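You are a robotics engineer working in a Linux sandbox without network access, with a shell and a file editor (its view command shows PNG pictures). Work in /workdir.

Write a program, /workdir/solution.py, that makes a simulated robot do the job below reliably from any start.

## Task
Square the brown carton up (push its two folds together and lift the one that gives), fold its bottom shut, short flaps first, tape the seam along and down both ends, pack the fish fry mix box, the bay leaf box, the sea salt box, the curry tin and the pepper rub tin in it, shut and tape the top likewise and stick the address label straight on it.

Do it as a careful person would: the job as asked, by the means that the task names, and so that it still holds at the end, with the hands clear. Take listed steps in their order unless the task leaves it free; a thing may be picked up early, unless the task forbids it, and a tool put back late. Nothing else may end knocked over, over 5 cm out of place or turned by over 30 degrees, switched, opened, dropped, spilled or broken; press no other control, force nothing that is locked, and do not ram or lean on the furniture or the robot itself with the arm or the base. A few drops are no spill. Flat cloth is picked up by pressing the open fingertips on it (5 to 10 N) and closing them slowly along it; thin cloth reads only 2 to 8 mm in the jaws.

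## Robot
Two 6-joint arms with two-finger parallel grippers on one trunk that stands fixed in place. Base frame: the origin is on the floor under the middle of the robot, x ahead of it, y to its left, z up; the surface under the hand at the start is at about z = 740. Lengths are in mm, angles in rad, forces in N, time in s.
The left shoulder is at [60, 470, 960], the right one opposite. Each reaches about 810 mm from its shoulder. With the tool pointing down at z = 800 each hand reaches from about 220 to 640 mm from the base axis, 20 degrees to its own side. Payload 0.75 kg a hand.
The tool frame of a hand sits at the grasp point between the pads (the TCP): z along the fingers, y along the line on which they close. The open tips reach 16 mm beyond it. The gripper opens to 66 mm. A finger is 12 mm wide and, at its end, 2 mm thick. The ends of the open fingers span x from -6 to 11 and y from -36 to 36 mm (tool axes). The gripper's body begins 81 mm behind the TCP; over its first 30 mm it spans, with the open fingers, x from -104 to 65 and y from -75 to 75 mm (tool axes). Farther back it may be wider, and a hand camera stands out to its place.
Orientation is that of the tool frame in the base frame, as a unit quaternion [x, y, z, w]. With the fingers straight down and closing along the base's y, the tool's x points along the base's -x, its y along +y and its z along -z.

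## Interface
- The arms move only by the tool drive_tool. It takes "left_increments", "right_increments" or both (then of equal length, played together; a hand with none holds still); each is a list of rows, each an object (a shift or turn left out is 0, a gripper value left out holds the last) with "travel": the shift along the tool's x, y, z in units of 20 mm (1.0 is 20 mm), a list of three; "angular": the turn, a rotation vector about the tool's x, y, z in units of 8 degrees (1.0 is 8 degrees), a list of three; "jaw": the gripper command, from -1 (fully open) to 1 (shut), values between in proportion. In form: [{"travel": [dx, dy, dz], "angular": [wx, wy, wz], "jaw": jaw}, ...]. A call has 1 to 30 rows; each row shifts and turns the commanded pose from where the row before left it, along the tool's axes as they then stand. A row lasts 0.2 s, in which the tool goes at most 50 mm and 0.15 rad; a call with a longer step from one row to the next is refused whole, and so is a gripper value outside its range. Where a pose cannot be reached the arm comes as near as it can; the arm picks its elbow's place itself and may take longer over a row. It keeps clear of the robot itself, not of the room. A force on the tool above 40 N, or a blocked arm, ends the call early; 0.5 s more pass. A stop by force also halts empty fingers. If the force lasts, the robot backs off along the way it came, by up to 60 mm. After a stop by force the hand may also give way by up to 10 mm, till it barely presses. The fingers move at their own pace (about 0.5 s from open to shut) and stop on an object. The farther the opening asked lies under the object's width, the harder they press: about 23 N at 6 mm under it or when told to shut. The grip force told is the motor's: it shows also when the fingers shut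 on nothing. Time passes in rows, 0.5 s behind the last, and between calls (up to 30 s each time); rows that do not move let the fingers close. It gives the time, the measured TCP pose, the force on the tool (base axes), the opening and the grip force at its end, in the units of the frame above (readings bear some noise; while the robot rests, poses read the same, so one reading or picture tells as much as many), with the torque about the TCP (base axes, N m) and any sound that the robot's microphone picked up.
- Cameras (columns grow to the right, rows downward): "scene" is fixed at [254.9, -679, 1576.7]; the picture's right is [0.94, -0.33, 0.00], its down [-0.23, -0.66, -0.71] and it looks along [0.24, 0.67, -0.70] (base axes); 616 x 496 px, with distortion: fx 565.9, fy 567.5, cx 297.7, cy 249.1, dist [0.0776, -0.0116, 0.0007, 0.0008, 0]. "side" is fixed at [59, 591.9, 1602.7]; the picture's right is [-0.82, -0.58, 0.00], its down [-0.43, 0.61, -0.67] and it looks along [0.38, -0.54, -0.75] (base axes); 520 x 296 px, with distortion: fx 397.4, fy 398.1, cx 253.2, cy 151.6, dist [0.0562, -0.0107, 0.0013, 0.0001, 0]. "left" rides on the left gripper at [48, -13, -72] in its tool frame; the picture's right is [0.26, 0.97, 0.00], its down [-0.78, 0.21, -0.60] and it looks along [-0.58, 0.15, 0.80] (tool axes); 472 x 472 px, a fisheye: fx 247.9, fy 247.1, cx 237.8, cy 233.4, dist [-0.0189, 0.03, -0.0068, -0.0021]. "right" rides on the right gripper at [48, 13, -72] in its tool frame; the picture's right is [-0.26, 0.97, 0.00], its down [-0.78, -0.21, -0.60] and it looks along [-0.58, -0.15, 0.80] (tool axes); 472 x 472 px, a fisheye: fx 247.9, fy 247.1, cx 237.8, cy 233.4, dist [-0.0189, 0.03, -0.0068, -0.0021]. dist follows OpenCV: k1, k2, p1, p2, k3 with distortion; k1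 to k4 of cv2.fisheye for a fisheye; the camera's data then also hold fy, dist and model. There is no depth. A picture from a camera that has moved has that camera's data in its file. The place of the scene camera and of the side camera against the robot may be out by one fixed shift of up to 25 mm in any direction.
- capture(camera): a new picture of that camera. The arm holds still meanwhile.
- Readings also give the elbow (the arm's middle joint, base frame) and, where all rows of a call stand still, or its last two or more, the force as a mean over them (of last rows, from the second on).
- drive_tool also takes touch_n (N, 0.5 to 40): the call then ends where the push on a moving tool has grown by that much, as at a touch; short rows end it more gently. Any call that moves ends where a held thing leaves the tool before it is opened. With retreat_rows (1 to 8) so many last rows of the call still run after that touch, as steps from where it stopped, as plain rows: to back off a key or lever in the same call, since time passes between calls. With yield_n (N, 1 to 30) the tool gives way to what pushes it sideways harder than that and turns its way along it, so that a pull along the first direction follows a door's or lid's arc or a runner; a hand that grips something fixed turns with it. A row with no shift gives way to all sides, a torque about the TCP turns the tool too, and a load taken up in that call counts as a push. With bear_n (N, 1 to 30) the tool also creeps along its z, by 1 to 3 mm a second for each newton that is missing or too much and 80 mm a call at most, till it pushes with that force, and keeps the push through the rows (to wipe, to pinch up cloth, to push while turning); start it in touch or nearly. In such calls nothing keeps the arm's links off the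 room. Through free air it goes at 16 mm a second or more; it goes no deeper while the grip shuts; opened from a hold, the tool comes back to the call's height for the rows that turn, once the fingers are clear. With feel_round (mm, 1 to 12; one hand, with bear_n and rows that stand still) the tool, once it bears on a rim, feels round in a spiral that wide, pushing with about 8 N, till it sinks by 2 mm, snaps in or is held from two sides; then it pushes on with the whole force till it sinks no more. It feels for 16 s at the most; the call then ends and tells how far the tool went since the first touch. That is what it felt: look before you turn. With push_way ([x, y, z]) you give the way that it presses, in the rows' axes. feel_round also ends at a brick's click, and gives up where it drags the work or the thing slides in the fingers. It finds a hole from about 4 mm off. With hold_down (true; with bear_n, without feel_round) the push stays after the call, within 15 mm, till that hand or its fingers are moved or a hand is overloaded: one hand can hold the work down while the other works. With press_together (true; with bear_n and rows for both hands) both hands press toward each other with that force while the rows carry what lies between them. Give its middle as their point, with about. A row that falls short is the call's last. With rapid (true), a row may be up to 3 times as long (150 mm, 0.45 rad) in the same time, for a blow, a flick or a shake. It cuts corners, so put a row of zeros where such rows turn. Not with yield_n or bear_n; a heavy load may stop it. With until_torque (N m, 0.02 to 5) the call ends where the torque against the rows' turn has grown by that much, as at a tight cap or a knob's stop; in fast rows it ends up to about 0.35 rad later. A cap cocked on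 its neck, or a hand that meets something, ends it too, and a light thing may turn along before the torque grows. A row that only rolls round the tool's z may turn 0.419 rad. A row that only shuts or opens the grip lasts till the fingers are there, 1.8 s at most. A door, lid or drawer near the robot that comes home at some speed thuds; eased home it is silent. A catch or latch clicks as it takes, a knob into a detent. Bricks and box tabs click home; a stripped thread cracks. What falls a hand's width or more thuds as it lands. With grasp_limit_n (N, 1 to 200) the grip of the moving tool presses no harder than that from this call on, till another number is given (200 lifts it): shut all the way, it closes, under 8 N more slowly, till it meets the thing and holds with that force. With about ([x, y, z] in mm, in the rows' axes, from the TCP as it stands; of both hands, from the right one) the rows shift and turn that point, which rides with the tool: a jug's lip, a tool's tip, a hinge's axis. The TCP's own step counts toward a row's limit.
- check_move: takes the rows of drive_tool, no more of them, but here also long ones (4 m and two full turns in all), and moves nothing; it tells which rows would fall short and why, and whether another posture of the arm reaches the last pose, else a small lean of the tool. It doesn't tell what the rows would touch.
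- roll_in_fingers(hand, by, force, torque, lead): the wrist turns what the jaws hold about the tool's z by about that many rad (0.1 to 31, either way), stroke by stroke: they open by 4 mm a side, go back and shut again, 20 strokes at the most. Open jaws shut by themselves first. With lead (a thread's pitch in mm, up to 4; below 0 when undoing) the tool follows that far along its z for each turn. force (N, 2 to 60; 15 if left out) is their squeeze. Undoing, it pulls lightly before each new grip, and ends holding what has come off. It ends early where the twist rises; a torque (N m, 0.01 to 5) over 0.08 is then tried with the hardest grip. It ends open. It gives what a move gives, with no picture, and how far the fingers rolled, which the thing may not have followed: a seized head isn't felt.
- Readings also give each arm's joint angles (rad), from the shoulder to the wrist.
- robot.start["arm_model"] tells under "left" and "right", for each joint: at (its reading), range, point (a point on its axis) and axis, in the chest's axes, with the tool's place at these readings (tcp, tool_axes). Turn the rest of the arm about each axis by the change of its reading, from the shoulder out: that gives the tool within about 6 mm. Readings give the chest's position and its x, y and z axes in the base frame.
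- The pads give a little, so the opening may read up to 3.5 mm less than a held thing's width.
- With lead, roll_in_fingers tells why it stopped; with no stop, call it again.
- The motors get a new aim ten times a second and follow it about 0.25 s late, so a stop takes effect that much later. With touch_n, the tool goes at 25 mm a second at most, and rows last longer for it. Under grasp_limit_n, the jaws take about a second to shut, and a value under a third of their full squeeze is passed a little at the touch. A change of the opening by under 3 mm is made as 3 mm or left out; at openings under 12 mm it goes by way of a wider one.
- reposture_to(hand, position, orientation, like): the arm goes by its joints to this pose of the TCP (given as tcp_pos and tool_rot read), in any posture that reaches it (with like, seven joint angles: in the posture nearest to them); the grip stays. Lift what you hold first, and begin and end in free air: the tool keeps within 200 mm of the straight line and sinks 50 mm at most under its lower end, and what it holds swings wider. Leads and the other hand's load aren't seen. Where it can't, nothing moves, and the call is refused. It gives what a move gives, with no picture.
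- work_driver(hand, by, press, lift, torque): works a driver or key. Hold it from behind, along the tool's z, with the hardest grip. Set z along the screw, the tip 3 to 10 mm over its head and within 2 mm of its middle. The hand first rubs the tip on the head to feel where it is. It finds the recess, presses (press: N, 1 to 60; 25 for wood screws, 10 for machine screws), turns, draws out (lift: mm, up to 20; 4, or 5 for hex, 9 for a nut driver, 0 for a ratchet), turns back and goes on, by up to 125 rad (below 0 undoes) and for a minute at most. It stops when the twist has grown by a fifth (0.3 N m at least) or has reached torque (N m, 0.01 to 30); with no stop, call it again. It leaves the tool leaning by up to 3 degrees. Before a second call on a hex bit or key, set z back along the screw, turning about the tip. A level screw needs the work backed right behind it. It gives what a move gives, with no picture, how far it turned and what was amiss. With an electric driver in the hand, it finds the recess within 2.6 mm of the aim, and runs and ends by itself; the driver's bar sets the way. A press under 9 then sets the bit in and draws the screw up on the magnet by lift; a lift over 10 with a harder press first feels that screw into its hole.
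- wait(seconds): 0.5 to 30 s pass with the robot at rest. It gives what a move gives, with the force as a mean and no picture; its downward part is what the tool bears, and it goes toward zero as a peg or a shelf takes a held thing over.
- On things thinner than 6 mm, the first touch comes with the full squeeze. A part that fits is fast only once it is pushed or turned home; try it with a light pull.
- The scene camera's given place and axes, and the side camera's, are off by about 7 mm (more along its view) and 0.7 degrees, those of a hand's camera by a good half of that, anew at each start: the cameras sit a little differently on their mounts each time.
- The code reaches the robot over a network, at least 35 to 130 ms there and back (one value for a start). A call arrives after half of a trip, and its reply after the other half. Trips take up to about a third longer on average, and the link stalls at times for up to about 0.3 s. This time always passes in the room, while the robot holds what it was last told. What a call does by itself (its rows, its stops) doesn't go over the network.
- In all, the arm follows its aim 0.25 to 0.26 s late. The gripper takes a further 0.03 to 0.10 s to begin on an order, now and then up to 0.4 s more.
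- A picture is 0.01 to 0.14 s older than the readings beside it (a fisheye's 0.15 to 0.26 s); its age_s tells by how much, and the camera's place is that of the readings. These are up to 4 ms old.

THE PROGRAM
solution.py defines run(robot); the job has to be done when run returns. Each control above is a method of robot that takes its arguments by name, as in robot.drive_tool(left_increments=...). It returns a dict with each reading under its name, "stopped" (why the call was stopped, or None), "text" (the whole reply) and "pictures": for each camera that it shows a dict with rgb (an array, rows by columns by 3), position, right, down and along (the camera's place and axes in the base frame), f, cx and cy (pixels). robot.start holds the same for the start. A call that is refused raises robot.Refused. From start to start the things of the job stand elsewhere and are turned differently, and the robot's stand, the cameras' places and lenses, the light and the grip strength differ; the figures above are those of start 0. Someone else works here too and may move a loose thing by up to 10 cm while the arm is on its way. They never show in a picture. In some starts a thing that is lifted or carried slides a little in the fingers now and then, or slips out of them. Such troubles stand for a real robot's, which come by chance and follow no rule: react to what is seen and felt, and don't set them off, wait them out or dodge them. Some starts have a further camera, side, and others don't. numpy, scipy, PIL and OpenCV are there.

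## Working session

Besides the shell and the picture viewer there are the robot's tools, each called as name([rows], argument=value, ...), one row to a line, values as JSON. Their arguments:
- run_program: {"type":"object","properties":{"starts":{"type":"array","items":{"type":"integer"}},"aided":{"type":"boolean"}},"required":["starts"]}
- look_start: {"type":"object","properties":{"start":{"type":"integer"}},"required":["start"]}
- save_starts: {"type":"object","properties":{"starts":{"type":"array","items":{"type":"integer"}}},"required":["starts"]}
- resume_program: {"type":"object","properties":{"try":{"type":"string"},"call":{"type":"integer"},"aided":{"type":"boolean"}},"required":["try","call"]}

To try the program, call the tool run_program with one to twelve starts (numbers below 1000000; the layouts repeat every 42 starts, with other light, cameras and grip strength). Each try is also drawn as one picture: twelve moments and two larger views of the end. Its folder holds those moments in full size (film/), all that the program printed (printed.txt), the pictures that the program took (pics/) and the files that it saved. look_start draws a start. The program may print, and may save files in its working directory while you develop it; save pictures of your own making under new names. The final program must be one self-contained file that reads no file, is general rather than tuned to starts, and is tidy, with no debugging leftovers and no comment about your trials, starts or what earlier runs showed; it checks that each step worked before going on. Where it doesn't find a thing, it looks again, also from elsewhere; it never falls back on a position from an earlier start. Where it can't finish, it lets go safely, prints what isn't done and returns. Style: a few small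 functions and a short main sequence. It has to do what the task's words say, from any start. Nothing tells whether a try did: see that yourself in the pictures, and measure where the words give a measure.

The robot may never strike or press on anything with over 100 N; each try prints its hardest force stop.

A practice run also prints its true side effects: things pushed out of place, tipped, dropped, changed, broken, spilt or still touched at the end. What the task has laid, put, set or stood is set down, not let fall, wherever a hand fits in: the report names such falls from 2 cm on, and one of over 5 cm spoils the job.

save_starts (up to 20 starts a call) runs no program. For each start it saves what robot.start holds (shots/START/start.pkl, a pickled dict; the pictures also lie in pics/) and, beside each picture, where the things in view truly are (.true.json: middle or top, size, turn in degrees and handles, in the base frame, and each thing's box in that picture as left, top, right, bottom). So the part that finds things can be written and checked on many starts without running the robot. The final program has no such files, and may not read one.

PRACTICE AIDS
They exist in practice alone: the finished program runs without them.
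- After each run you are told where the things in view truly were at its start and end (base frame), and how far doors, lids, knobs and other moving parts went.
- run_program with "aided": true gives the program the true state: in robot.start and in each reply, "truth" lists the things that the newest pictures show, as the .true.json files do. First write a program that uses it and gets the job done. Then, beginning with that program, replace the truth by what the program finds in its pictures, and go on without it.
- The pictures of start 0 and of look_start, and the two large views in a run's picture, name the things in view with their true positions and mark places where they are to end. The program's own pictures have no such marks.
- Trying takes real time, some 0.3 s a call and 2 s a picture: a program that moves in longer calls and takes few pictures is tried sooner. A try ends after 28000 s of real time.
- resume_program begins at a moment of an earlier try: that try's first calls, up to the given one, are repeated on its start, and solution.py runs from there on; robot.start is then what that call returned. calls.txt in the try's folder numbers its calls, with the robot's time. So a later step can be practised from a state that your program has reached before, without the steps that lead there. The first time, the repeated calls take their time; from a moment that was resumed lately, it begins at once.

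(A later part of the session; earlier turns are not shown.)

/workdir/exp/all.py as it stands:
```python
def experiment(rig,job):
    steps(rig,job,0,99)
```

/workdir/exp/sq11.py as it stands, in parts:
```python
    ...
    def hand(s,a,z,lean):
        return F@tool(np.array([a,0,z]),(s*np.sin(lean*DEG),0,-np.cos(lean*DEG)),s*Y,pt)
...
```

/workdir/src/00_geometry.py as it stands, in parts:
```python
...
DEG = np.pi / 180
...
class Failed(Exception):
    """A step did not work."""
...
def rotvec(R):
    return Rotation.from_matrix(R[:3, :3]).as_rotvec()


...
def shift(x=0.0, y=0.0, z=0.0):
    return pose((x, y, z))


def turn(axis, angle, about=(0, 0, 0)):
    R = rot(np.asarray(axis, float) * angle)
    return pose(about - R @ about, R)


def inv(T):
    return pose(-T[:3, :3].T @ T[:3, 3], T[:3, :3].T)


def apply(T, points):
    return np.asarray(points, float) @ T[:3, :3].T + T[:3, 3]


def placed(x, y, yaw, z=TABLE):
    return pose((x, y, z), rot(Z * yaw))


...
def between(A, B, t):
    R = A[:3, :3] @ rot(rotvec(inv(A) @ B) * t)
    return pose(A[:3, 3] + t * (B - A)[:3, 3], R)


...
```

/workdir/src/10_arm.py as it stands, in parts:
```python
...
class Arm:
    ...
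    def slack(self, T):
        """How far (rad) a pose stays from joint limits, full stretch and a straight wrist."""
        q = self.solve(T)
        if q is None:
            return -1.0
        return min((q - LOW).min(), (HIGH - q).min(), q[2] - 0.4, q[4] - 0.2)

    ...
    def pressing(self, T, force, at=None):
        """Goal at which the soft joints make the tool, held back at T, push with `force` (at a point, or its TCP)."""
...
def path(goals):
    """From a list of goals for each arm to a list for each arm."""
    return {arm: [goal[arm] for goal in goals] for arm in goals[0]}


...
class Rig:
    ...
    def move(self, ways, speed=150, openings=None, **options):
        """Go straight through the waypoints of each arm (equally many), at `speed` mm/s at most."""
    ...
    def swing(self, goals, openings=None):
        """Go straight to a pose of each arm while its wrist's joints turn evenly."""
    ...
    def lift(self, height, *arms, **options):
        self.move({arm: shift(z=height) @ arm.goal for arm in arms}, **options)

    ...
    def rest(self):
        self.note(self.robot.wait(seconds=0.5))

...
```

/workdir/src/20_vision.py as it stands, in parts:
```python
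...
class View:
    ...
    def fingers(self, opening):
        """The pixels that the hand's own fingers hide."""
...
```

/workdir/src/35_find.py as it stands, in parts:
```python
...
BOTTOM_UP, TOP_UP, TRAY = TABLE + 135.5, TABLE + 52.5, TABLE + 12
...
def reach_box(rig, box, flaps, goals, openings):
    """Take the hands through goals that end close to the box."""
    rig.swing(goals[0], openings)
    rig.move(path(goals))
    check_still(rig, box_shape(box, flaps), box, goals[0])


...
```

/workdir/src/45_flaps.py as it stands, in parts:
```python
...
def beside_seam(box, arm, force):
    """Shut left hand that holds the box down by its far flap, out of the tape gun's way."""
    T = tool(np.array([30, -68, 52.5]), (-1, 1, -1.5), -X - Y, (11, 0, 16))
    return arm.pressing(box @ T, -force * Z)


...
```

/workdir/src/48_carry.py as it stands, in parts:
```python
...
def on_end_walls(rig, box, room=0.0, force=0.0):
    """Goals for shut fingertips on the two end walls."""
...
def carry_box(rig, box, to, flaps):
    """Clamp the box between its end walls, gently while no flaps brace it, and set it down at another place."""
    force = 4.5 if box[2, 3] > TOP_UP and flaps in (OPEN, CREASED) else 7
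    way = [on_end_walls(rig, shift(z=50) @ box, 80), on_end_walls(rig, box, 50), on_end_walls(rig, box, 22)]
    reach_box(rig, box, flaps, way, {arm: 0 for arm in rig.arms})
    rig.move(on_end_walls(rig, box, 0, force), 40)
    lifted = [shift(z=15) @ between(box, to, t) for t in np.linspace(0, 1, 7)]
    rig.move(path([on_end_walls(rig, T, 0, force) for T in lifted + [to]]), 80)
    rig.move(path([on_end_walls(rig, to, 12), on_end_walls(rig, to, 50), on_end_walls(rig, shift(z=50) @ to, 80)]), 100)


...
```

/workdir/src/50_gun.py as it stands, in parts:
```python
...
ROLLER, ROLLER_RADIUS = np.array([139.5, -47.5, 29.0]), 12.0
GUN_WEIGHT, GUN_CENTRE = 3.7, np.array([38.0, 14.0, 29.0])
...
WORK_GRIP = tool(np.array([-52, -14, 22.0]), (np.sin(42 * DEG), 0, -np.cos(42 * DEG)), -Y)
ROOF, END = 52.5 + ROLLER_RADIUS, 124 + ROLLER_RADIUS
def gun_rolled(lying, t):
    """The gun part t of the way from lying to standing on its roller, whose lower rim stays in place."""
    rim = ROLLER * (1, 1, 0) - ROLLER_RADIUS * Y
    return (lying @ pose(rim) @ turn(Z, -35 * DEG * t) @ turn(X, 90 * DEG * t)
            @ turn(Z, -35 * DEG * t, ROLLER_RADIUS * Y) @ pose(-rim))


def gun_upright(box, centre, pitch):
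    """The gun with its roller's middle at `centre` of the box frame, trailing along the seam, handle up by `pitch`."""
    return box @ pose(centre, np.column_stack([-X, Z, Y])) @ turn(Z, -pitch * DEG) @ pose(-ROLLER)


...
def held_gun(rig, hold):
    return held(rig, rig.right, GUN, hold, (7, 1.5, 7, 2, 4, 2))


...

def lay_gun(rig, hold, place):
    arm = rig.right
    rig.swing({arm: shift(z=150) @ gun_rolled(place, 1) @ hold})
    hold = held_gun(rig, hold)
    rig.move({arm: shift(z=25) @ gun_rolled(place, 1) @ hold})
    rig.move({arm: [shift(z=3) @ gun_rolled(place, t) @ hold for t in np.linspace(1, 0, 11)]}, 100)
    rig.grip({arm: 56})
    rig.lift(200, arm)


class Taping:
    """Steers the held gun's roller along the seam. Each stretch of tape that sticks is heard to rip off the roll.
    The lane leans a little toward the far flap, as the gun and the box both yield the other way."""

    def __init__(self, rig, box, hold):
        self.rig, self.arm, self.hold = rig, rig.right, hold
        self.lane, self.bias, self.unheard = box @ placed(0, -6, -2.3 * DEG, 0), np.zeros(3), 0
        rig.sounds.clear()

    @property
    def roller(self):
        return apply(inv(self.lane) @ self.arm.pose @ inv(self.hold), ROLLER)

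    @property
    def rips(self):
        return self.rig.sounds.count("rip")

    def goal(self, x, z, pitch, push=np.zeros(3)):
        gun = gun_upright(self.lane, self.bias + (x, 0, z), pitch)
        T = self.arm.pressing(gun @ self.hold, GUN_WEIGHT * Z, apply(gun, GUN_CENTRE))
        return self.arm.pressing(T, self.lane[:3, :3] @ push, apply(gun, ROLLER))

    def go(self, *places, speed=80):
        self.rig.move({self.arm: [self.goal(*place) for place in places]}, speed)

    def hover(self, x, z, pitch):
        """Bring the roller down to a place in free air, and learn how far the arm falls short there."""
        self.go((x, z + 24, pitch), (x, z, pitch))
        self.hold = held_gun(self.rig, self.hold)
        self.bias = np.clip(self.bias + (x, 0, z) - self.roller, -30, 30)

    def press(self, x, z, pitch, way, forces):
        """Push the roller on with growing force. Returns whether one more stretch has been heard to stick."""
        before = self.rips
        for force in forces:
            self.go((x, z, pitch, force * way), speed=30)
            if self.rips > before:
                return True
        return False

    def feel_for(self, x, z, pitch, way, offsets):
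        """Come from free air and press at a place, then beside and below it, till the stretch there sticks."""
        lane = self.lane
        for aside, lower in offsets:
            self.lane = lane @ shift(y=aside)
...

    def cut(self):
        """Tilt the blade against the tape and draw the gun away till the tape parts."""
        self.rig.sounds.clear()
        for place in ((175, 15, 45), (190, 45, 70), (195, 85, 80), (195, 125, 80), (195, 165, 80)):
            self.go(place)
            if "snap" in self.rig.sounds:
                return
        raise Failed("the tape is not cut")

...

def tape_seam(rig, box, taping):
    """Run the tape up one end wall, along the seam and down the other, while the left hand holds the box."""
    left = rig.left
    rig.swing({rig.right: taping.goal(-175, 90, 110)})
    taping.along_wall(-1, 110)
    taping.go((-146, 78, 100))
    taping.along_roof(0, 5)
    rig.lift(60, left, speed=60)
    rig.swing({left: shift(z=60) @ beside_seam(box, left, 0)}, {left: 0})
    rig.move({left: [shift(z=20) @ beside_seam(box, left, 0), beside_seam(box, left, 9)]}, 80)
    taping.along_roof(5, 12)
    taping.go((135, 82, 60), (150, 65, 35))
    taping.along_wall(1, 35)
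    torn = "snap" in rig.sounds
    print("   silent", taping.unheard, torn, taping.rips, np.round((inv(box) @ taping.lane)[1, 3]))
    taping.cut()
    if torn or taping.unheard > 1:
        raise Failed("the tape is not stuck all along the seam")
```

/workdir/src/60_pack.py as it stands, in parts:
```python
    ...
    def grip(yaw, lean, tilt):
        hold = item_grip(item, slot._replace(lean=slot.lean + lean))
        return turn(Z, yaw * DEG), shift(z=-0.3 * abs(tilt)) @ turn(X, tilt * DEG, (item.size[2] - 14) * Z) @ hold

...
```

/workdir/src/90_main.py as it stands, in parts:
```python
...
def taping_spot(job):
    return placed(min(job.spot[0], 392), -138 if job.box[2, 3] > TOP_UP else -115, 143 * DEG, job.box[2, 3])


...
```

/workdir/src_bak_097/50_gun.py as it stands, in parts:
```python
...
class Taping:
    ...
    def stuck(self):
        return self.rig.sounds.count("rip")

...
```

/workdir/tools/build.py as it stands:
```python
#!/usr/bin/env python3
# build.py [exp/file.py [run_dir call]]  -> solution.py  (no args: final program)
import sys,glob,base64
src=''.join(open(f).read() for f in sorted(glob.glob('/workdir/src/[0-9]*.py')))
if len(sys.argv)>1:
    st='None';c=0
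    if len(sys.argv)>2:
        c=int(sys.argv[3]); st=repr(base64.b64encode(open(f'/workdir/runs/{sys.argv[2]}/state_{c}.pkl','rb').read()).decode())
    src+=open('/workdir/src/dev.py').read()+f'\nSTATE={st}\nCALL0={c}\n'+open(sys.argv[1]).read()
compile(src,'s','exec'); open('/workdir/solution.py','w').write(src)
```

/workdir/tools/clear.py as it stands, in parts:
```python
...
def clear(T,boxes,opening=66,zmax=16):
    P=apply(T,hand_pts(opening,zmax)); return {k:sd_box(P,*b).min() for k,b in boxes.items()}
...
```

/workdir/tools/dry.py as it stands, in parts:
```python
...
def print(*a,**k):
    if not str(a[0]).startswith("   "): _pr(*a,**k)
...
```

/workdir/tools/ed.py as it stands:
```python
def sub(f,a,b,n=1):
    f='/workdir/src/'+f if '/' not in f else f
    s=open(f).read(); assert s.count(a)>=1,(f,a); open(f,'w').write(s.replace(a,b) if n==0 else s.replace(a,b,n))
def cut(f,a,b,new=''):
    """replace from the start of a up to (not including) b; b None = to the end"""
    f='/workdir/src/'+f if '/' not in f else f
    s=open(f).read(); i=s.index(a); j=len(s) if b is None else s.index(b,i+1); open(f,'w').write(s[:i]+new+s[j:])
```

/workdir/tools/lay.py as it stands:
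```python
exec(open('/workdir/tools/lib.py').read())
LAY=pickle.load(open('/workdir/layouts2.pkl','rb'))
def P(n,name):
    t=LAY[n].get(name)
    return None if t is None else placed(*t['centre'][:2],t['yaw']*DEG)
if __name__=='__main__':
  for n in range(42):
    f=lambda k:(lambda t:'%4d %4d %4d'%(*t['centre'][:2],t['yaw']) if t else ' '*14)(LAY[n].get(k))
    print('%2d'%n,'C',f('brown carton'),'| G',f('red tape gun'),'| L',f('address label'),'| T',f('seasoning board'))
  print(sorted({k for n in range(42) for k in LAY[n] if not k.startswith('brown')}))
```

```bash
cd /workdir && python3 tools/tape3.py roof 103_start[069] 104 | sed 's/|h \(-*[0-9]*\)([-0-9]*)\/[0-9]*:/H/g' | cut -c1-330 | head -24
```

```text
103/0   170 B H -112,10* -93,0* -72,0* -49,-1* -30,-2* -13,1* 7,0* 25,-1* 45,1* 68,0* 85,0* 107,0*
103/0   503 T H -107,14 -107,14 -106,13 -108,13 -113,-6 -112,-8* -98,-11* -71,-6* -50,-8* -28,-9* -20,0* -26,4 -25,2 -25,2 -11,-4 -10,-5 -10,-3 H -13,-7 -14,-8 -15,-6 -15,-8 H -13,-15 -14,-14 -14,-14 -15,-14 H -12,9 -13,8 -12,9 -13,9 1,3* 19,2* 44,3* 69,3* 85,4* 107,3*
103/6   164 B H -114,1 -113,2* -96,-3* -72,-4* -52,-5* -29,-6* -12,1* 8,-2* 27,0* 46,-1* 67,-4* 88,-2* 106,-5*
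103/6   481 T H -111,3* -97,-1* -71,-3* -50,-4* -28,-5* -12,4* 5,0* 28,1* 46,-1* 63,2* 87,0* 106,0*
103/9   168 B H -111,8 -110,10* -93,0* -71,-1* -48,-1* -30,-3* -14,-2* 5,-3* 26,-5* 47,-5* 66,-6* 86,-2* 106,-5*
103/9   492 T H -109,18 -109,21 -109,21 -108,20 -113,-3* -97,-8* -73,-7* -49,-8* -29,-8* -22,0 -28,1 -16,-5* 6,-4* 28,-4* 45,-3* 67,-1* 87,-4* 106,-4*
103/9   593 T H -108,22 -107,21 -108,20 -108,21 -113,-4* -101,-11* -76,-12* -54,-11* -30,-11* -22,-3 -30,-3 -31,-1 -26,-2 -16,-9* 3,-6* 26,-5* 46,-7* 65,-8* 84,-8* 106,-11*
104/10  160 B H -112,14 -111,15 -109,14 -113,-4* -101,-7* -72,-9* -50,-9* -30,-10* -20,-1 -11,-8* 8,-8* 26,-8* 47,-8* 65,-10* 85,-9* 102,-12*
104/10  494 T H -108,4 -108,5* -93,-2* -70,-3* -50,-3* -29,-2* -13,2* 3,0* 27,-1* 45,0* 63,0* 84,0* 104,2*
104/105 169 B H -110,7 -108,6* -87,4* -65,1* -43,0* -23,-3 -24,-1 -24,-2* -6,3 -6,2 -6,2 H -10,-15 -11,-16 -11,-18 -11,-16 H -14,-19 -16,-19 -15,-19 -15,-19 H -12,7 -13,9 -13,9 -13,8 3,0* 25,-1* 45,0* 43,0 43,0 43,0 74,0* H 74,-3 73,-4 73,-4 73,-3 69,14 69,15 69,14 72,17 H 77,0* 89,7 87,6 90,7 H 92,10 94,11 95,11 95,11 102,25 10
104/11  173 B H -112,-5 -110,-4* -89,-8* -68,-10* -49,-9* -27,-12* -11,-8* 9,-7 9,-8 8,-8 6,-14 6,-17 7,-16 5,-14 H 5,-23 3,-23 3,-23 2,-22 H 3,0 1,-1 1,-1 2,0 13,-2 16,-4* 43,-3* 61,-4* 81,-2* 102,-5*
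104/11  548 T H -107,6 -108,7* -82,10* -51,8* -33,5* -9,3* 8,9 11,12* 32,10 32,9 40,12* 58,12* 80,10 83,10* 99,10 100,10* 118,10 118,9 119,9 H 75,-1* 86,1*
104/11  691 T H -105,24 -107,24 -106,25 -105,24 -113,2* -101,0* -74,-2* -50,-2* -34,-3* -22,3 -26,4 -24,3 -24,3 -11,-1* 4,0* 28,1* 46,-1* 65,0* 87,-3* 107,-4*
104/11  791 T H -105,24 -105,27 -101,27 -100,27 -111,5* -99,3* -73,5* -50,4* -26,5* -18,9* -24,9 -23,7 -23,6 -12,2 -11,2 -10,3 H -10,-4 -9,-4 -10,-2 -9,-4 -19,-19 -19,-17 -19,-17 -19,-17 H -19,0 -18,-1 -19,0 -18,-2 -7,1 -8,1 -7,2 H 13,-8 15,-6* 24,-6* 42,-6* 63,-8* 85,-8* 104,-9*
104/11  928 T H -109,20 -107,23 -105,22 -107,22 H -112,2* -102,0* -74,0* -50,-1* -32,-2* -21,6 -24,7 -26,4 -13,0* 9,-1* 29,-3* 50,0* 69,0* 87,0* 109,0*
104/12  293 B H -105,18 -106,18 -106,18 -104,18 H -113,-4 -112,-8* -100,-9* -76,-10* -52,-13* -30,-12* -18,-7* 0,-9* 22,-9* 41,-8* 60,-9* 80,-10* 101,-10*
104/12  633 T H -109,7 -108,8* -98,2* -75,-4* -53,-2* -30,-6* -7,1* 5,-1* 26,0* 46,-3* 68,-3* 87,-3* 108,-6* 110,1
104/2   164 B H -109,13* -91,10* -68,5* -46,1* -27,0* -14,0* 5,-2* 25,-4* 45,-4* 64,-3 66,-4* 83,-5* 101,-6 103,-8*
104/2   530 T H -110,14 -110,14 -110,14 -112,16 -112,-2* -101,-3* -73,-4* -51,-6* -31,-5* -20,2 -26,3 -26,3 -23,4 -10,-3* 6,-5* 26,-3* 47,-2* 70,-2* 87,-2* 106,-2* 115,5
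104/4   171 B H -114,13 -111,11 -112,10 -115,-12 -114,-12* -99,-13* -75,-12* -50,-11* -29,-14* -16,-8* 3,-8* 25,-10* 43,-10* 61,-8* 82,-10* 101,-9*
104/4   530 T H -107,15 -108,12 -107,15 -112,-13* -98,-12* -74,-12* -51,-12* -29,-12* -22,-2 -26,0 -27,1 -26,1 -14,-4* 6,-6* 26,-5* 46,-5* 67,-3* 86,-2* 105,-4*
```

```bash
cd /workdir && sed -i 's/^Hs=.*/Hs=[WORK_GRIP]+[turn(Z,a*DEG,WORK_GRIP[:3,3])@WORK_GRIP for a in(-7,7)]/; s/for x,y,a in \[.*\]:/for x,y,a in [(392,-120,145),(392,-142,145),(375,-142,145)]:/' /tmp/spot.py && python3 /tmp/spot.py | cut -c1-200; cat src/25_match.py | sed -n 1,117p
```

```text
B 392 -120 145  w1 -1.00far roof  0.51wr  w2  0.80wr  cut  0.71elb L 0.40 | w1  0.53elb roof  0.53wr  w2  0.19elb cut -0.06elb L 0.48 |
B 392 -142 145  w1 -1.00far roof  0.51wr  w2  0.78wr  cut  0.80elb L 0.42 | w1  0.54elb roof  0.52wr  w2  0.46elb cut  0.28elb L 0.46 |
B 375 -142 145  w1  0.18elb roof  0.51wr  w2  0.80+5  cut  0.82wr  L 0.40 | w1  0.66elb roof  0.52wr  w2  0.45elb cut  0.31elb L 0.51 |
T 392 -120 145  w1  0.43elb roof  0.24wr  w2  0.61wr  cut  0.55wr  L 0.23 | w1  0.51wr  roof  0.26wr  w2  0.29+2  cut  0.38+2  L 0.28 |
T 392 -142 145  w1  0.45elb roof  0.23wr  w2  0.59wr  cut  0.54wr  L 0.25 | w1  0.54wr  roof  0.25wr  w2  0.39+2  cut  0.48+2  L 0.34 |
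T 375 -142 145  w1  0.59elb roof  0.23wr  w2  0.63wr  cut  0.56wr  L 0.22 | w1  0.52wr  roof  0.24wr  w2  0.38+2  cut  0.47+2  L 0.33 |


# ---------------------------------------------------------------- fitting shapes to pictures

# Colours: least and greatest hue (degrees), least and greatest saturation, least brightness.
CARD, ORANGE, RED = (29, 52, 0.2, 1.2, 0.1), (22, 47, 0.58, 1.2, 0.25), (-25, 14, 0.27, 1.2, 0.15)
YELLOW, GREEN, BLUE = (38, 68, 0.27, 1.2, 0.2), (70, 160, 0.13, 1.2, 0.08), (185, 250, 0.13, 1.2, 0.2)
WHITE, YELLOW_TO_BROWN = (-99, 399, -1, 0.16, 0.45), (0, 68, 0.5, 1.2, 0.15)
RANDOM = np.random.default_rng(0)

Face = namedtuple("Face", "centre u v colour round", defaults=(False,))


def block(centre, size, colour):
    a, b, c = np.diag(size) / 2
    return [Face(centre + s * w, u, v, colour) for u, v, w in ((a, b, c), (b, c, a), (c, a, b)) for s in (1, -1)]


def drum(centre, radius, height, colour):
    ends = [Face(centre + s * height / 2 * Z, radius * X, radius * Y, colour, True) for s in (1, -1)]
    outward = [rot(Z * angle * DEG)[:, 0] * radius for angle in range(0, 360, 20)]
    return ends + [Face(centre + 0.99 * out, 0.18 * np.cross(Z, out), height / 2 * Z, colour) for out in outward]


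class Shape:
    """Flat faces of known colours, the least fit at which they count as seen, the faces whose edges tell,
    and whether it shows how the thing is turned."""

    def __init__(self, faces, name, least, part=None, turned=True):
        self.name, self.least, self.turned = name, least, turned
        self.centre, self.u, self.v, _, self.round = (np.array(values) for values in zip(*faces))
        self.colours = sorted({face.colour for face in faces})
        self.paint = np.array([self.colours.index(face.colour) for face in faces] + [-1])
        self.normal = np.array([unit(np.cross(face.u, face.v)) for face in faces])
        points, tangents = [], []
        for k in part or range(len(faces)):
            centre, u, v, _, is_round = faces[k]
            corners = [u + v, v - u, -u - v, u - v]
            if is_round:
                corners = [u * np.cos(angle) + v * np.sin(angle) for angle in np.arange(0, 360, 12) * DEG]
            for a, b in zip(corners, corners[1:] + corners[:1]):
                count = int(np.linalg.norm(b - a) / 4) + 1
                points += list(centre + a + np.outer(np.arange(count) + 0.5, b - a) / count)
                tangents += [b - a] * count
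        self.points, self.tangents = np.array(points), np.array(tangents)

    def hit(self, eye, points):
        """The face that a ray from the eye through each point meets first (-1: none), and how far along it."""
        rays = points - eye
        along = ((self.centre - eye) * self.normal).sum(1) / (rays @ self.normal.T + 1e-9)
        at = eye + along[..., None] * rays[:, None] - self.centre
        a, b = (((at * axis).sum(-1) / (axis * axis).sum(-1)) ** 2 for axis in (self.u, self.v))
        along[(np.where(self.round, a + b, np.maximum(a, b)) > 1) | (along <= 0)] = 99
        return np.where(along.min(1) < 99, along.argmin(1), -1), along.min(1)

    def probes(self, view, place, reach):
        """Pairs of points to both sides of the edges in view, and the colour that each should show."""
        eye = apply(inv(place), view.T[:3, 3])
        chosen = RANDOM.choice(len(self.points), 900)
        points = self.points[chosen]
        across = np.cross(self.tangents[chosen], points - eye)
        pixel = np.linalg.norm(points - eye, axis=1) / view.focal[0]
        half = 0.8 * pixel + RANDOM.random(len(points)) * np.maximum(reach, 1.4 * pixel)
        across *= (half / np.linalg.norm(across, axis=1))[:, None]
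        (a, near), (b, far) = self.hit(eye, points + across), self.hit(eye, points - across)
        unlike = (self.paint[a] != self.paint[b]) | (abs((self.normal[a] * self.normal[b]).sum(1)) < 0.85)
        ok = (a != b) & (unlike | (abs(near - far) > 0.1)) & (self.hit(eye, points)[1] > 1 - 4 / np.linalg.norm(eye))
        ok = np.flatnonzero(ok)[:260]
        return np.stack([points + across, points - across])[:, ok], self.paint[np.stack([a, b])[:, ok]]


def evidence(view, shape, probes, places):
    """For each place of a shape: how well its edges show in a view, summed, and how many of them are in sight."""
    def sides(image):
        return [cv2.remap(image, *grid, cv2.INTER_LINEAR) for grid in grids]

    points, paint = probes
    cameras = np.float32(inv(view.T) @ places)[:, :3].transpose(1, 0, 2)
    grids = [view.pixels(*(cameras @ np.float32(np.c_[side, np.ones(len(side))].T))) for side in points]
    first, second = sides(view.tones)
    red, green, blue, _ = cv2.split(cv2.absdiff(first, second))
    score = np.minimum(2 * np.maximum(np.maximum(red, green), blue), 0.6)
    for k, colour in enumerate(shape.colours):
        sign = ((paint[0] == k) * 1.0 - (paint[1] == k)) / np.maximum((paint >= 0).sum(0), 1)
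        score += np.subtract(*sides(view.likeness(colour))) * np.float32(sign)
    clear = first[..., 3] * second[..., 3]
    return (score * clear).sum(1), clear.sum(1)


def fit_of(views, shape, places, reach=0.0):
    """How well a shape fits the views at each of some places that lie close together (0 to 1.6)."""
    probes = [shape.probes(view, places[0], reach) for view in views]
    found = [(*evidence(view, shape, p, places), p[1].shape[1]) for view, p in zip(views, probes) if p[1].size]
    return sum(f[0] for f in found) / (1 + sum(0.5 * f[1] + 0.5 * f[2] for f in found)) + np.zeros(len(places))


def match(views, shape, guess, spread, about=(0, 0, 0)):
    """The place near `guess` at which a shape fits the views best, and how well. `spread` is what the
    guess may be out by, as shifts (mm) and turns (degrees) about a point of the shape."""
    def places(steps):
        T = np.tile(np.eye(4), (len(steps), 1, 1))
        T[:, :3, :3] = Rotation.from_rotvec(steps[:, 3:] * spread[3:] * DEG).as_matrix()
        T[:, :3, 3] = steps[:, :3] * spread[:3] + about - T[:, :3, :3] @ about
        return guess @ T

    spread, mean, scatter, size = np.array(spread), np.zeros(6), np.eye(6), np.ptp(shape.points, axis=0).max()
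    for count in (2500, 1000, 600, 400, 300, 300, 300, 300, 300, 300, 300, 300):
        steps = mean + RANDOM.normal(size=(count, 6)) @ scatter * (spread > 0)
        steps[0] = mean
        moved = places(steps[:40])[:, :3] @ np.c_[shape.points[::25], np.ones(len(shape.points[::25]))].T
        reach = np.sqrt(moved.var(0).sum(0).mean())
        best = steps[np.argsort(0.004 * (steps ** 2).sum(1) - fit_of(views, shape, places(steps), min(reach, size / 4)))[:20]]
        mean = best.mean(0)
        scatter = np.linalg.cholesky(1.5 * np.cov(best.T) + 0.06 * scatter.T @ scatter + 1e-9 * np.eye(6)).T
        if reach < 0.5:
            break
    return places(mean[None])[0], fit_of(views, shape, places(mean[None]))[0]
```

```bash
cd /workdir && python3 - <<'EOF'
exec(open('/workdir/tools/ed.py').read())
cut('50_gun.py','def lay_gun','class Taping','''def lay_gun(rig, hold, place):
    """Roll the gun down onto its side, which also undoes any swing about the closing line of the fingers."""
    def unswung(hold):
        return hold @ turn(Y, rotvec(inv(hold) @ WORK_GRIP)[1])

    arm = rig.right
    rig.swing({arm: shift(z=150) @ gun_rolled(place, 1) @ unswung(hold)})
    hold = unswung(held_gun(rig, hold))
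    rig.move({arm: shift(z=25) @ gun_rolled(place, 1) @ hold})
    rig.move({arm: [shift(z=3) @ gun_rolled(place, t) @ hold for t in np.linspace(1, 0, 11)]}, 100)
    rig.grip({arm: 56})
    rig.lift(200, arm)


''')
cut('50_gun.py','    def __init__(self, rig, box, hold)','    def cut(self)','''    def __init__(self, rig, box, hold):
        self.rig, self.arm, self.hold = rig, rig.right, hold
        self.lane, self.bias = box @ placed(0, -5, -2 * DEG, 0), np.zeros(3)
        rig.sounds.clear()

    @property
    def roller(self):
        return apply(inv(self.lane) @ self.arm.pose @ inv(self.hold), ROLLER)

    @property
    def rips(self):
        return self.rig.sounds.count("rip")

    def goal(self, x, z, pitch, push=np.zeros(3)):
        """Near a limit of the arm, the gun is left as askew as it has come to sit in the hand."""
        def stance(hold):
            return shift(*(apply(gun, ROLLER) - apply(gun @ hold @ inv(self.hold), ROLLER))) @ gun @ hold

        gun = gun_upright(self.lane, self.bias + (x, 0, z), pitch)
        T = max((stance(between(self.hold, WORK_GRIP, t)) for t in (0, 0.5, 1)), key=lambda T: min(self.arm.slack(T), 0.15))
        T = self.arm.pressing(T, GUN_WEIGHT * Z, apply(gun, GUN_CENTRE))
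        return self.arm.pressing(T, self.lane[:3, :3] @ push, apply(gun, ROLLER))

    def go(self, *places, speed=80):
        self.rig.move({self.arm: [self.goal(*place) for place in places]}, speed)

    def hover(self, x, z, pitch):
        """Bring the roller down to a place in free air; learn how far the arm falls short there, and how the gun sits."""
        self.go((x, z + 24, pitch), (x, z, pitch))
        self.bias = np.clip(self.bias + (x, 0, z) - self.roller, -30, 30)
        self.hold = held_gun(self.rig, self.hold)

    def press(self, x, z, pitch, way, forces, heard):
        """Push the roller on with growing force. Returns whether more than `heard` stretches have stuck."""
        for force in forces:
            self.go((x, z, pitch, force * way), speed=30)
            if self.rips > heard:
                self.rig.rest()
                return True
        return False

    def feel_for(self, x, z, pitch, way, offsets, due):
        """Come from free air and press at a place, then beside and below it, till `due` stretches have stuck."""
        lane = self.lane
        for aside, lower in offsets:
            self.lane, heard = lane @ shift(y=aside), self.rips
            self.hover(x - 12 * way[0], z - lower - 12 * way[2], pitch)
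            if way[0] > 0:
                self.bias[2] = 0  # at the first wall the push itself takes up the lag in height
            self.press(x, z - lower, pitch, way, (3, 5, 7, 9), heard)
            if self.rips >= due:
                return
        raise Failed("the tape does not stick")

    def along_wall(self, end, pitch):
        """Stick both stretches of an end wall, in the order in which the tape runs."""
        for due, z in enumerate((42, 18 + end)[::end], self.rips + 1):
            self.feel_for(end * END, z, pitch, -end * X, ((0, 0), (-10, 0), (0, 6), (10, 0), (0, -6)), due)
            self.go((end * (END + 12), z, pitch), speed=50)

    def find_seam(self, x):
        self.feel_for(x, ROOF, 90, -Z, ((0, 0), (-10, 0), (10, 0)), self.rips + 1)

    def along_roof(self, stretches):
        """Roll over the middles of some stretches. One silent stretch has stuck with its neighbour; two are missed."""
        silent = False
        for x in stretches:
            missed, silent = silent, not self.press(x, ROOF, 90, -Z, (6, 8.5, 11), self.rips)
            if missed and silent:
                self.find_seam(x - 12)
                self.press(x, ROOF, 90, -Z, (7,), self.rips)
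                silent = False
            self.bias[:2] += 0.5 * ((x, 0) - self.roller[:2])
        self.go((x, ROOF + 18, 90), speed=50)

''')
cut('50_gun.py','def tape_seam',None,'''def tape_seam(rig, box, taping):
    """Run the tape up one end wall, along the seam and down the other, while the left hand holds the box."""
    left = rig.left
    rig.swing({rig.right: taping.goal(-170, 88, 106)})
    taping.along_wall(-1, 110)
    taping.go((-146, 78, 100))
    taping.find_seam(-110)
    taping.along_roof(range(-90, -10, 20))
    rig.lift(60, left, speed=60)
    rig.swing({left: shift(z=60) @ beside_seam(box, left, 0)}, {left: 0})
    rig.move({left: [shift(z=20) @ beside_seam(box, left, 0), beside_seam(box, left, 9)]}, 80)
    taping.along_roof(range(-10, 130, 20))
    taping.go((135, 82, 60), (150, 65, 35))
    taping.along_wall(1, 35)
    whole = "snap" not in rig.sounds and taping.rips >= 14
    print("   silent", "snap" in rig.sounds, taping.rips, np.round((inv(box) @ taping.lane)[1, 3]))
    taping.cut()
    if not whole:
        raise Failed("the tape is not stuck all along the seam")
''')
sub('90_main.py',"-138 if job.box[2, 3] > TOP_UP else -115, 143 * DEG","-142 if job.box[2, 3] > TOP_UP else -118, 144 * DEG")
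EOF
cat src/60_pack.py src/70_label.py
```

```text
# ---------------------------------------------------------------- packing
# Item frame: origin in the middle of its foot, x along its long side. The gripper only just fits into the box, so it
# leans to reach the far end and tilts to reach the sides; an item is set down on an edge and then lies flat.

FLOOR, PACKING_SPOT = -44.5, placed(356, -37, 109 * DEG, TOP_UP)
Item = namedtuple("Item", "name size colour")
Slot = namedtuple("Slot", "x y offset lean tilt")
CURRY, PEPPER = Item("curry tin", (53, 53, 40), ORANGE), Item("pepper rub tin", (53, 53, 40), RED)
BAY, SALT = Item("bay leaf box", (70, 50, 30), GREEN), Item("sea salt box", (70, 45, 35), BLUE)
FISH = Item("fish fry mix box", (115, 55, 40), YELLOW)
ITEMS, TINS = (BAY, FISH, SALT, CURRY, PEPPER), (CURRY, PEPPER)
SLOTS = (Slot(-76, -50, 0, 34, 24), Slot(-10, -54, 0, 13, 24), Slot(66, -51, -22, -4, 24),
         Slot(-48, 42, 14, 19, 19), Slot(62, 42, -16, 0, 19))
HAND_OUTLINE = np.array([(x, side * y, z) for side in (1, -1) for x, y, z in (
    (4, 37, 16), (4, 42, -6), (4, 52, -25), (-30, 76, -77), (25, 76, -77), (-30, 76, -106), (25, 76, -106),
    (65, 25, -62), (65, 25, -111), (-104, 28, -90), (-104, 28, -132), (0, 30, -200))])


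def item_shape(item):
    if item in TINS:
        return Shape(drum(19.5 * Z, 25.8, 39, item.colour), f"the {item.name}", 0.45, turned=False)
    colour = YELLOW_TO_BROWN if item is FISH else item.colour
    return Shape(block(item.size[2] / 2 * Z, item.size, colour), f"the {item.name}", 0.45)


def sight_item(views, item, others):
    """The best fit of an item on patches of its colour and size that lie among, but not on, the others, or None."""
    grid = np.stack(np.meshgrid(np.arange(200, 820, 4.0), np.arange(60, 640, 4.0), TRAY + item.size[2] - 8), -1)[:, :, 0]
    seen = sum(sample(view.likeness(item.colour) * view.tones[..., 3], view.project(grid)) for view in views)
    radius, shape = np.sqrt(item.size[0] * item.size[1]) / 8, item_shape(item)
    response = cv2.GaussianBlur(seen, (0, 0), 0.5 * radius) - 1.3 * cv2.GaussianBlur(seen, (0, 0), 1.5 * radius)
    middle = np.mean([T[:2, 3] for T in others.values()] + [(510, 330)], axis=0)
    response *= np.exp(-(np.linalg.norm(grid[..., :2] - middle, axis=-1) / 270) ** 4)
    for other, T in others.items():
        response *= (abs(apply(inv(T), grid)[..., :2]) > np.add(other.size[:2], 24) / 2).any(-1)
    peaks = (response == cv2.dilate(response, np.ones((15, 15)))) & (response >= 0.4 * response.max())
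    fits = [match(views, shape, placed(x, y, yaw * DEG, TRAY), (10, 10, 0, 0, 0, 25 * shape.turned))
            for x, y, _ in grid[peaks][np.argsort(-response[peaks])[:3]] for yaw in ((0, 45, 90, 135) if shape.turned else (0,))]
    place, quality = max(fits, key=lambda fit: fit[1], default=(None, 0))
    return place if quality > shape.least else None


def find_items(rig, items, places):
    """Add the places of those items that are not among `places` yet."""
    views = []
    for x, y in (340, 330), (450, 300), (400, 200), (420, 450):
        if all(item in places for item in items):
            return
        views += views_from(rig, {rig.left: gaze(np.array([x, y, 1130.0]), (1.7 * x - 150, y, TRAY), np.pi, 0.2)}).values()
        for item in [item for item in items if item not in places and len(views) > 1]:
            place = sight_item(views, item, places)
            if place is not None:
                places[item] = place
    missing = [item.name for item in items if item not in places]
    if missing:
        raise Failed("not found: " + ", ".join(missing))


def item_grip(item, slot):
    along = (-np.sin(slot.lean * DEG), 0, -np.cos(slot.lean * DEG))
    return tool(np.array([slot.offset, 0, item.size[2] - 12]), along, -Y, (4, 0, 10))


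def room_round(T, obstacles):
    """How far the open hand stays from obstacles, each given by the place of its foot and its size."""
    return min((abs(apply(inv(place) @ T, HAND_OUTLINE)) - np.multiply(size, (0.5, 0.5, 1))).max(1).min()
               for place, size in obstacles)


def picking_grip(arm, item, place, slot, obstacles):
    """The grip nearest to the slot's that is within reach, and the turn about the item at which it is taken."""
    def grip(yaw, lean, tilt):
        hold = item_grip(item, slot._replace(lean=slot.lean + lean))
        return turn(Z, yaw * DEG), shift(z=-0.3 * abs(tilt)) @ turn(X, tilt * DEG, (item.size[2] - 14) * Z) @ hold

    def merit(option):
        poses = [place @ np.matmul(*grip(*option)) @ shift(z=z) for z in (0, -45, -90)]
        ease = min(min(arm.slack(T), 0.1 + 0.02 * room_round(T, obstacles)) for T in poses)
        return min(ease, 0.2) + 0.01 * ease - 0.002 * abs(option[1]) - 0.004 * abs(option[2])

    return grip(*max(product(range(0, 360, 15 if item in TINS else 180), (0, -12, 12), (0, -8, 8, -15, 15, -22, 22)), key=merit))


def pick(rig, item, guess, slot, obstacles):
    """Take an item and lift it. Returns the tool's pose in the item's frame."""
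    arm = rig.left
    yaw, hold = picking_grip(arm, item, guess, slot, obstacles)
    goal = close_in(rig, arm, item_shape(item), guess, yaw @ hold @ shift(z=-90), yaw @ hold @ shift(z=-35)) @ yaw @ hold
    rig.move({arm: goal}, 60)
    rig.settle({arm: goal}, 2)
    rig.grip({arm: 0})
    if not -7 < arm.opening - item.size[1] < 9:
        raise Failed(f"the {item.name} is not in the hand")
    rig.move({arm: [shift(z=50) @ goal, shift(z=70) @ goal @ shift(z=-50)]}, 100)
    return hold


def over_slot(item, slot, height, inward=0.0):
    """Tool pose in the box frame that holds an item over its slot."""
    side, rise = np.sign(slot.y), max(height - 135, 0)
    T = shift(slot.x + 0.3 * rise, slot.y - side * inward, FLOOR + height)
    return T @ turn(X, side * slot.tilt * DEG, (0, -side * item.size[1] / 2, 0)) @ turn(Y, 0.1 * rise * DEG) @ item_grip(item, slot)


def lower_in(rig, box, item, slot, hold):
    """Lower the held item to the floor of the box. The gripper's rail enters one end after the other, with a sidestep."""
    def down(height, inward=0.0):
        return {arm: box @ shift(-slid[0], 0, -slid[2]) @ over_slot(item, slot, height, inward)}

    arm, middle = rig.left, item.size[2] / 2 * Z
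    hold = held(rig, arm, item_shape(item), hold, (4, 2, 4, 5, 6, 2))
    slid = apply(item_grip(item, slot) @ inv(hold), middle) - middle
    mouth = 143 + slid[2] - apply(over_slot(item, slot, 0), (25, -75 * np.sign(slot.y), -77))[2]
    rig.move(down(150, 8))
    rig.settle(down(150, 8), 2.5)
    check_still(rig, box_shape(box, OPEN), box, [rig.right])
    for height, inward in (mouth + 65, 2), (mouth + 30, 0), (mouth + 3, 10), (mouth - 22, 10), (max(mouth - 45, 15), 5):
        rig.move(down(height, inward), 80)
        print("   low", round(height), (arm.pose - down(height, inward)[arm])[:3, 3].round())
        if (arm.pose - down(height, inward)[arm])[2, 3] > 28:
            raise Failed(f"the {item.name} does not go into the box")
    for force in 7, 10:
        rig.move(down(-22), 25, touch_n=force)
        print("   set", apply(inv(box), arm.pose[:3, 3]) - apply(inv(box), down(0)[arm][:3, 3]), arm.force)
        if (arm.pose - down(0)[arm])[2, 3] < 8:
            return


def set_in(rig, box, item, slot, hold):
    """Set the held item down in its slot. Where that fails, take it back to where it was lifted."""
    arm, lifted = rig.left, rig.left.goal
    beside = pose((380, 240, 1020), (box @ over_slot(item, slot, 230))[:3, :3])
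    rig.swing({arm: beside})
    rig.swing({arm: box @ over_slot(item, slot, 230)})
    try:
        if not arm.holding:
            raise Failed(f"the {item.name} has left the hand")
        lower_in(rig, box, item, slot, hold)
        rig.grip({arm: min(arm.opening + 14, 66)})
    finally:
        way = [box @ over_slot(item, slot, height) for height in (100, 150, 230)]
        rig.move({arm: [T for T in way[:2] if T[2, 3] > arm.pose[2, 3]] + way[2:]}, 100)
        if arm.holding:
            rig.swing({arm: beside})
            rig.swing({arm: lifted})


def pack_next(rig, job):
    """Pack one more item. The farther tin goes first, as its slot's grip leans most."""
    box, slot = place_box(rig, job, PACKING_SPOT, OPEN), SLOTS[len(ITEMS) - len(job.unpacked)]
    find_items(rig, job.unpacked, job.places)
    tins = sorted(set(TINS) & set(job.unpacked), key=lambda tin: -np.linalg.norm(job.places[tin][:3, 3] - rig.left.shoulder))
    item = (tins or job.unpacked)[0]
    guess = job.places.pop(item)
    obstacles = [(T, other.size) for other, T in job.places.items()] + [(box, (256, 186, 140))]
    set_in(rig, box, item, slot, pick(rig, item, guess, slot, obstacles))
    job.unpacked.remove(item)


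# ---------------------------------------------------------------- the label
# Label frame: origin on the table under its middle, y from the end that overhangs the feeder to the other.

FEEDER, PINCH = 75.0, -39.0
LABEL = Shape([Face(FEEDER * Z, 38 * X, 57 * Y, WHITE)], "the address label", 0.55)
ON_BOX = placed(0, 43, -90 * DEG, 52.5 - FEEDER)


def pinching(label, grip, back=0.0, up=0.0, pitch=42.0):
    """Tool pose that holds the label's end, drawn back and up from a label's place."""
    return label @ shift(0, PINCH - back, FEEDER + up) @ turn(X, -pitch * DEG) @ grip


def label_grip(arm, label, place):
    """The grip that is easiest on the wrist both at the feeder and on the box."""
    def ease(grip):
        poses = [pinching(label, grip, *step) for step in ((0, 0), (70, 80), (130, 60), (130, 200))]
        return min(arm.slack(T) for T in poses + [pinching(place, grip, *step, 27) for step in ((-22, 85), (0, 10), (60, 60))])

    grips = [tool(np.zeros(3), heading((90 + swivel) * DEG), side * Z, (4, 0, 16))
             for swivel in range(-40, 41, 10) for side in (1, -1)]
    return max(grips, key=lambda grip: min(ease(grip), 0.35) + 0.2 * grip[1, 2])


def peel_label(rig, guess, place):
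    """Pinch the label's free end and draw it off the feeder. Returns the grip."""
    arm = rig.right
    label = find(rig, LABEL, guess, [arm])
    grip = label_grip(arm, label, place)
    label = close_in(rig, arm, LABEL, label, pinching(np.eye(4), grip, 70, 80), pinching(np.eye(4), grip, 32, 2), 36, 60)
    rig.move({arm: pinching(label, grip)}, 40)
    rig.settle({arm: pinching(label, grip)}, 1)
    rig.grip({arm: 0})
    rig.move({arm: [pinching(label, grip, *step) for step in ((5, 14), (40, 22), (80, 30), (130, 60))]}, 60)
    rig.move({arm: pinching(label, grip, 130, 200)})
    return grip


def lay_label(rig, job, grip):
    """Lay the hanging label far end first, and draw the lower finger out from under its near end."""
    def at(back, up):
        return pinching(job.box @ ON_BOX, grip, back, up, 27)

    arm = rig.right
    rig.swing({arm: at(-22, 130)})
    seen = lying([rig.look(rig.left)], box_shape(job.box, SHUT), job.box)
    if seen is not None and not near(seen, job.box, 15, 6):
        job.box = seen
    rig.move({arm: [at(-22, 130), at(-22, 85)]})
    rig.settle({arm: at(-22, 85)}, 1.5)
    rig.move({arm: [at(-22, 62), at(-10, 40), at(-2, 20), at(-2, 12)]}, 40)
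    rig.move({arm: [at(-2, 15), at(0, 20)]}, 12, {arm: 20})
    rig.move({arm: [at(15, 21), at(35, 26), at(60, 70)]}, 40)


def rub_down(rig, box):
    """Press the label on along its middle."""
    def dab(x, up, force):
        return arm.pressing(box @ fingertips(np.array([x, 43, 52.5 + up]), unit(Y - X), 55 * DEG, Z), -force * Z)

    arm = rig.right
    rig.swing({arm: dab(40, 90, 0)}, {arm: 0})
    for x in 40, 0, -40:
        rig.move({arm: [dab(x, 20, 0), dab(x, 0, 2), dab(x, 0, 8), dab(x, 0, 8), dab(x, 22, 0)]}, 60)
    rig.lift(100, arm)


def stick_label(rig, job):
    box = place_box(rig, job, taping_spot(job), SHUT)
    lay_label(rig, job, peel_label(rig, job.label, box @ ON_BOX))
    rub_down(rig, job.box)
    find(rig, LABEL, job.box @ ON_BOX, rig.arms)


def check_label(rig, job):
    place = find_box(rig, job.box, SHUT) @ ON_BOX
    if not near(find(rig, LABEL, place, rig.arms), place, 20, 7):
        raise Failed("the label is not straight on the box")
```

```bash
cd /workdir && python3 - <<'EOF'
exec(open('/workdir/tools/ed.py').read())
sub('48_carry.py','''    reach_box(rig, box, flaps, way, {arm: 0 for arm in rig.arms})
    rig.move(on_end_walls(rig, box, 0, force), 40)''','''    rig.swing(way[0], {arm: 0 for arm in rig.arms})
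    rig.move(path(way))
    rig.move(on_end_walls(rig, box, 0, force), 40)''')
EOF
python3 tools/dry.py 12 3 19 35 8 38 26 29 2>&1 | cut -c1-220 | head -16; python3 tools/build.py exp/all.py
```

```text
time 720
grasp_gun:39R 0 {} keep-out 1 {12: -4}
_g:4R 0 {} keep-out 1 {12: -4}
place_gun:56R 0 {} keep-out 1 {12: -2}
stand_up:106L 8 {12: '-0.00 wr', 3: '0.01 wr', 19: '0.13 wr', 35: '0.13 wr'} keep-out 0 {}
square_up:27L 2 {12: '0.04 wr', 3: '0.05 wr'} keep-out 0 {}
fold_flaps:68R 8 {12: '0.13 +6', 3: '0.13 +6', 19: '0.14 +6', 35: '0.14 +6'} keep-out 0 {}
near _g:4R {(3, 'addres'): 1, (8, 'addres'): 1, (29, 'addres'): 1}
near feel_table:49L {(29, 'season'): 1, (3, 'pepper'): 10}
near carry_box:28R {(38, 'addres'): 3}
near crack_open:69L {(29, 'season'): 7}
```

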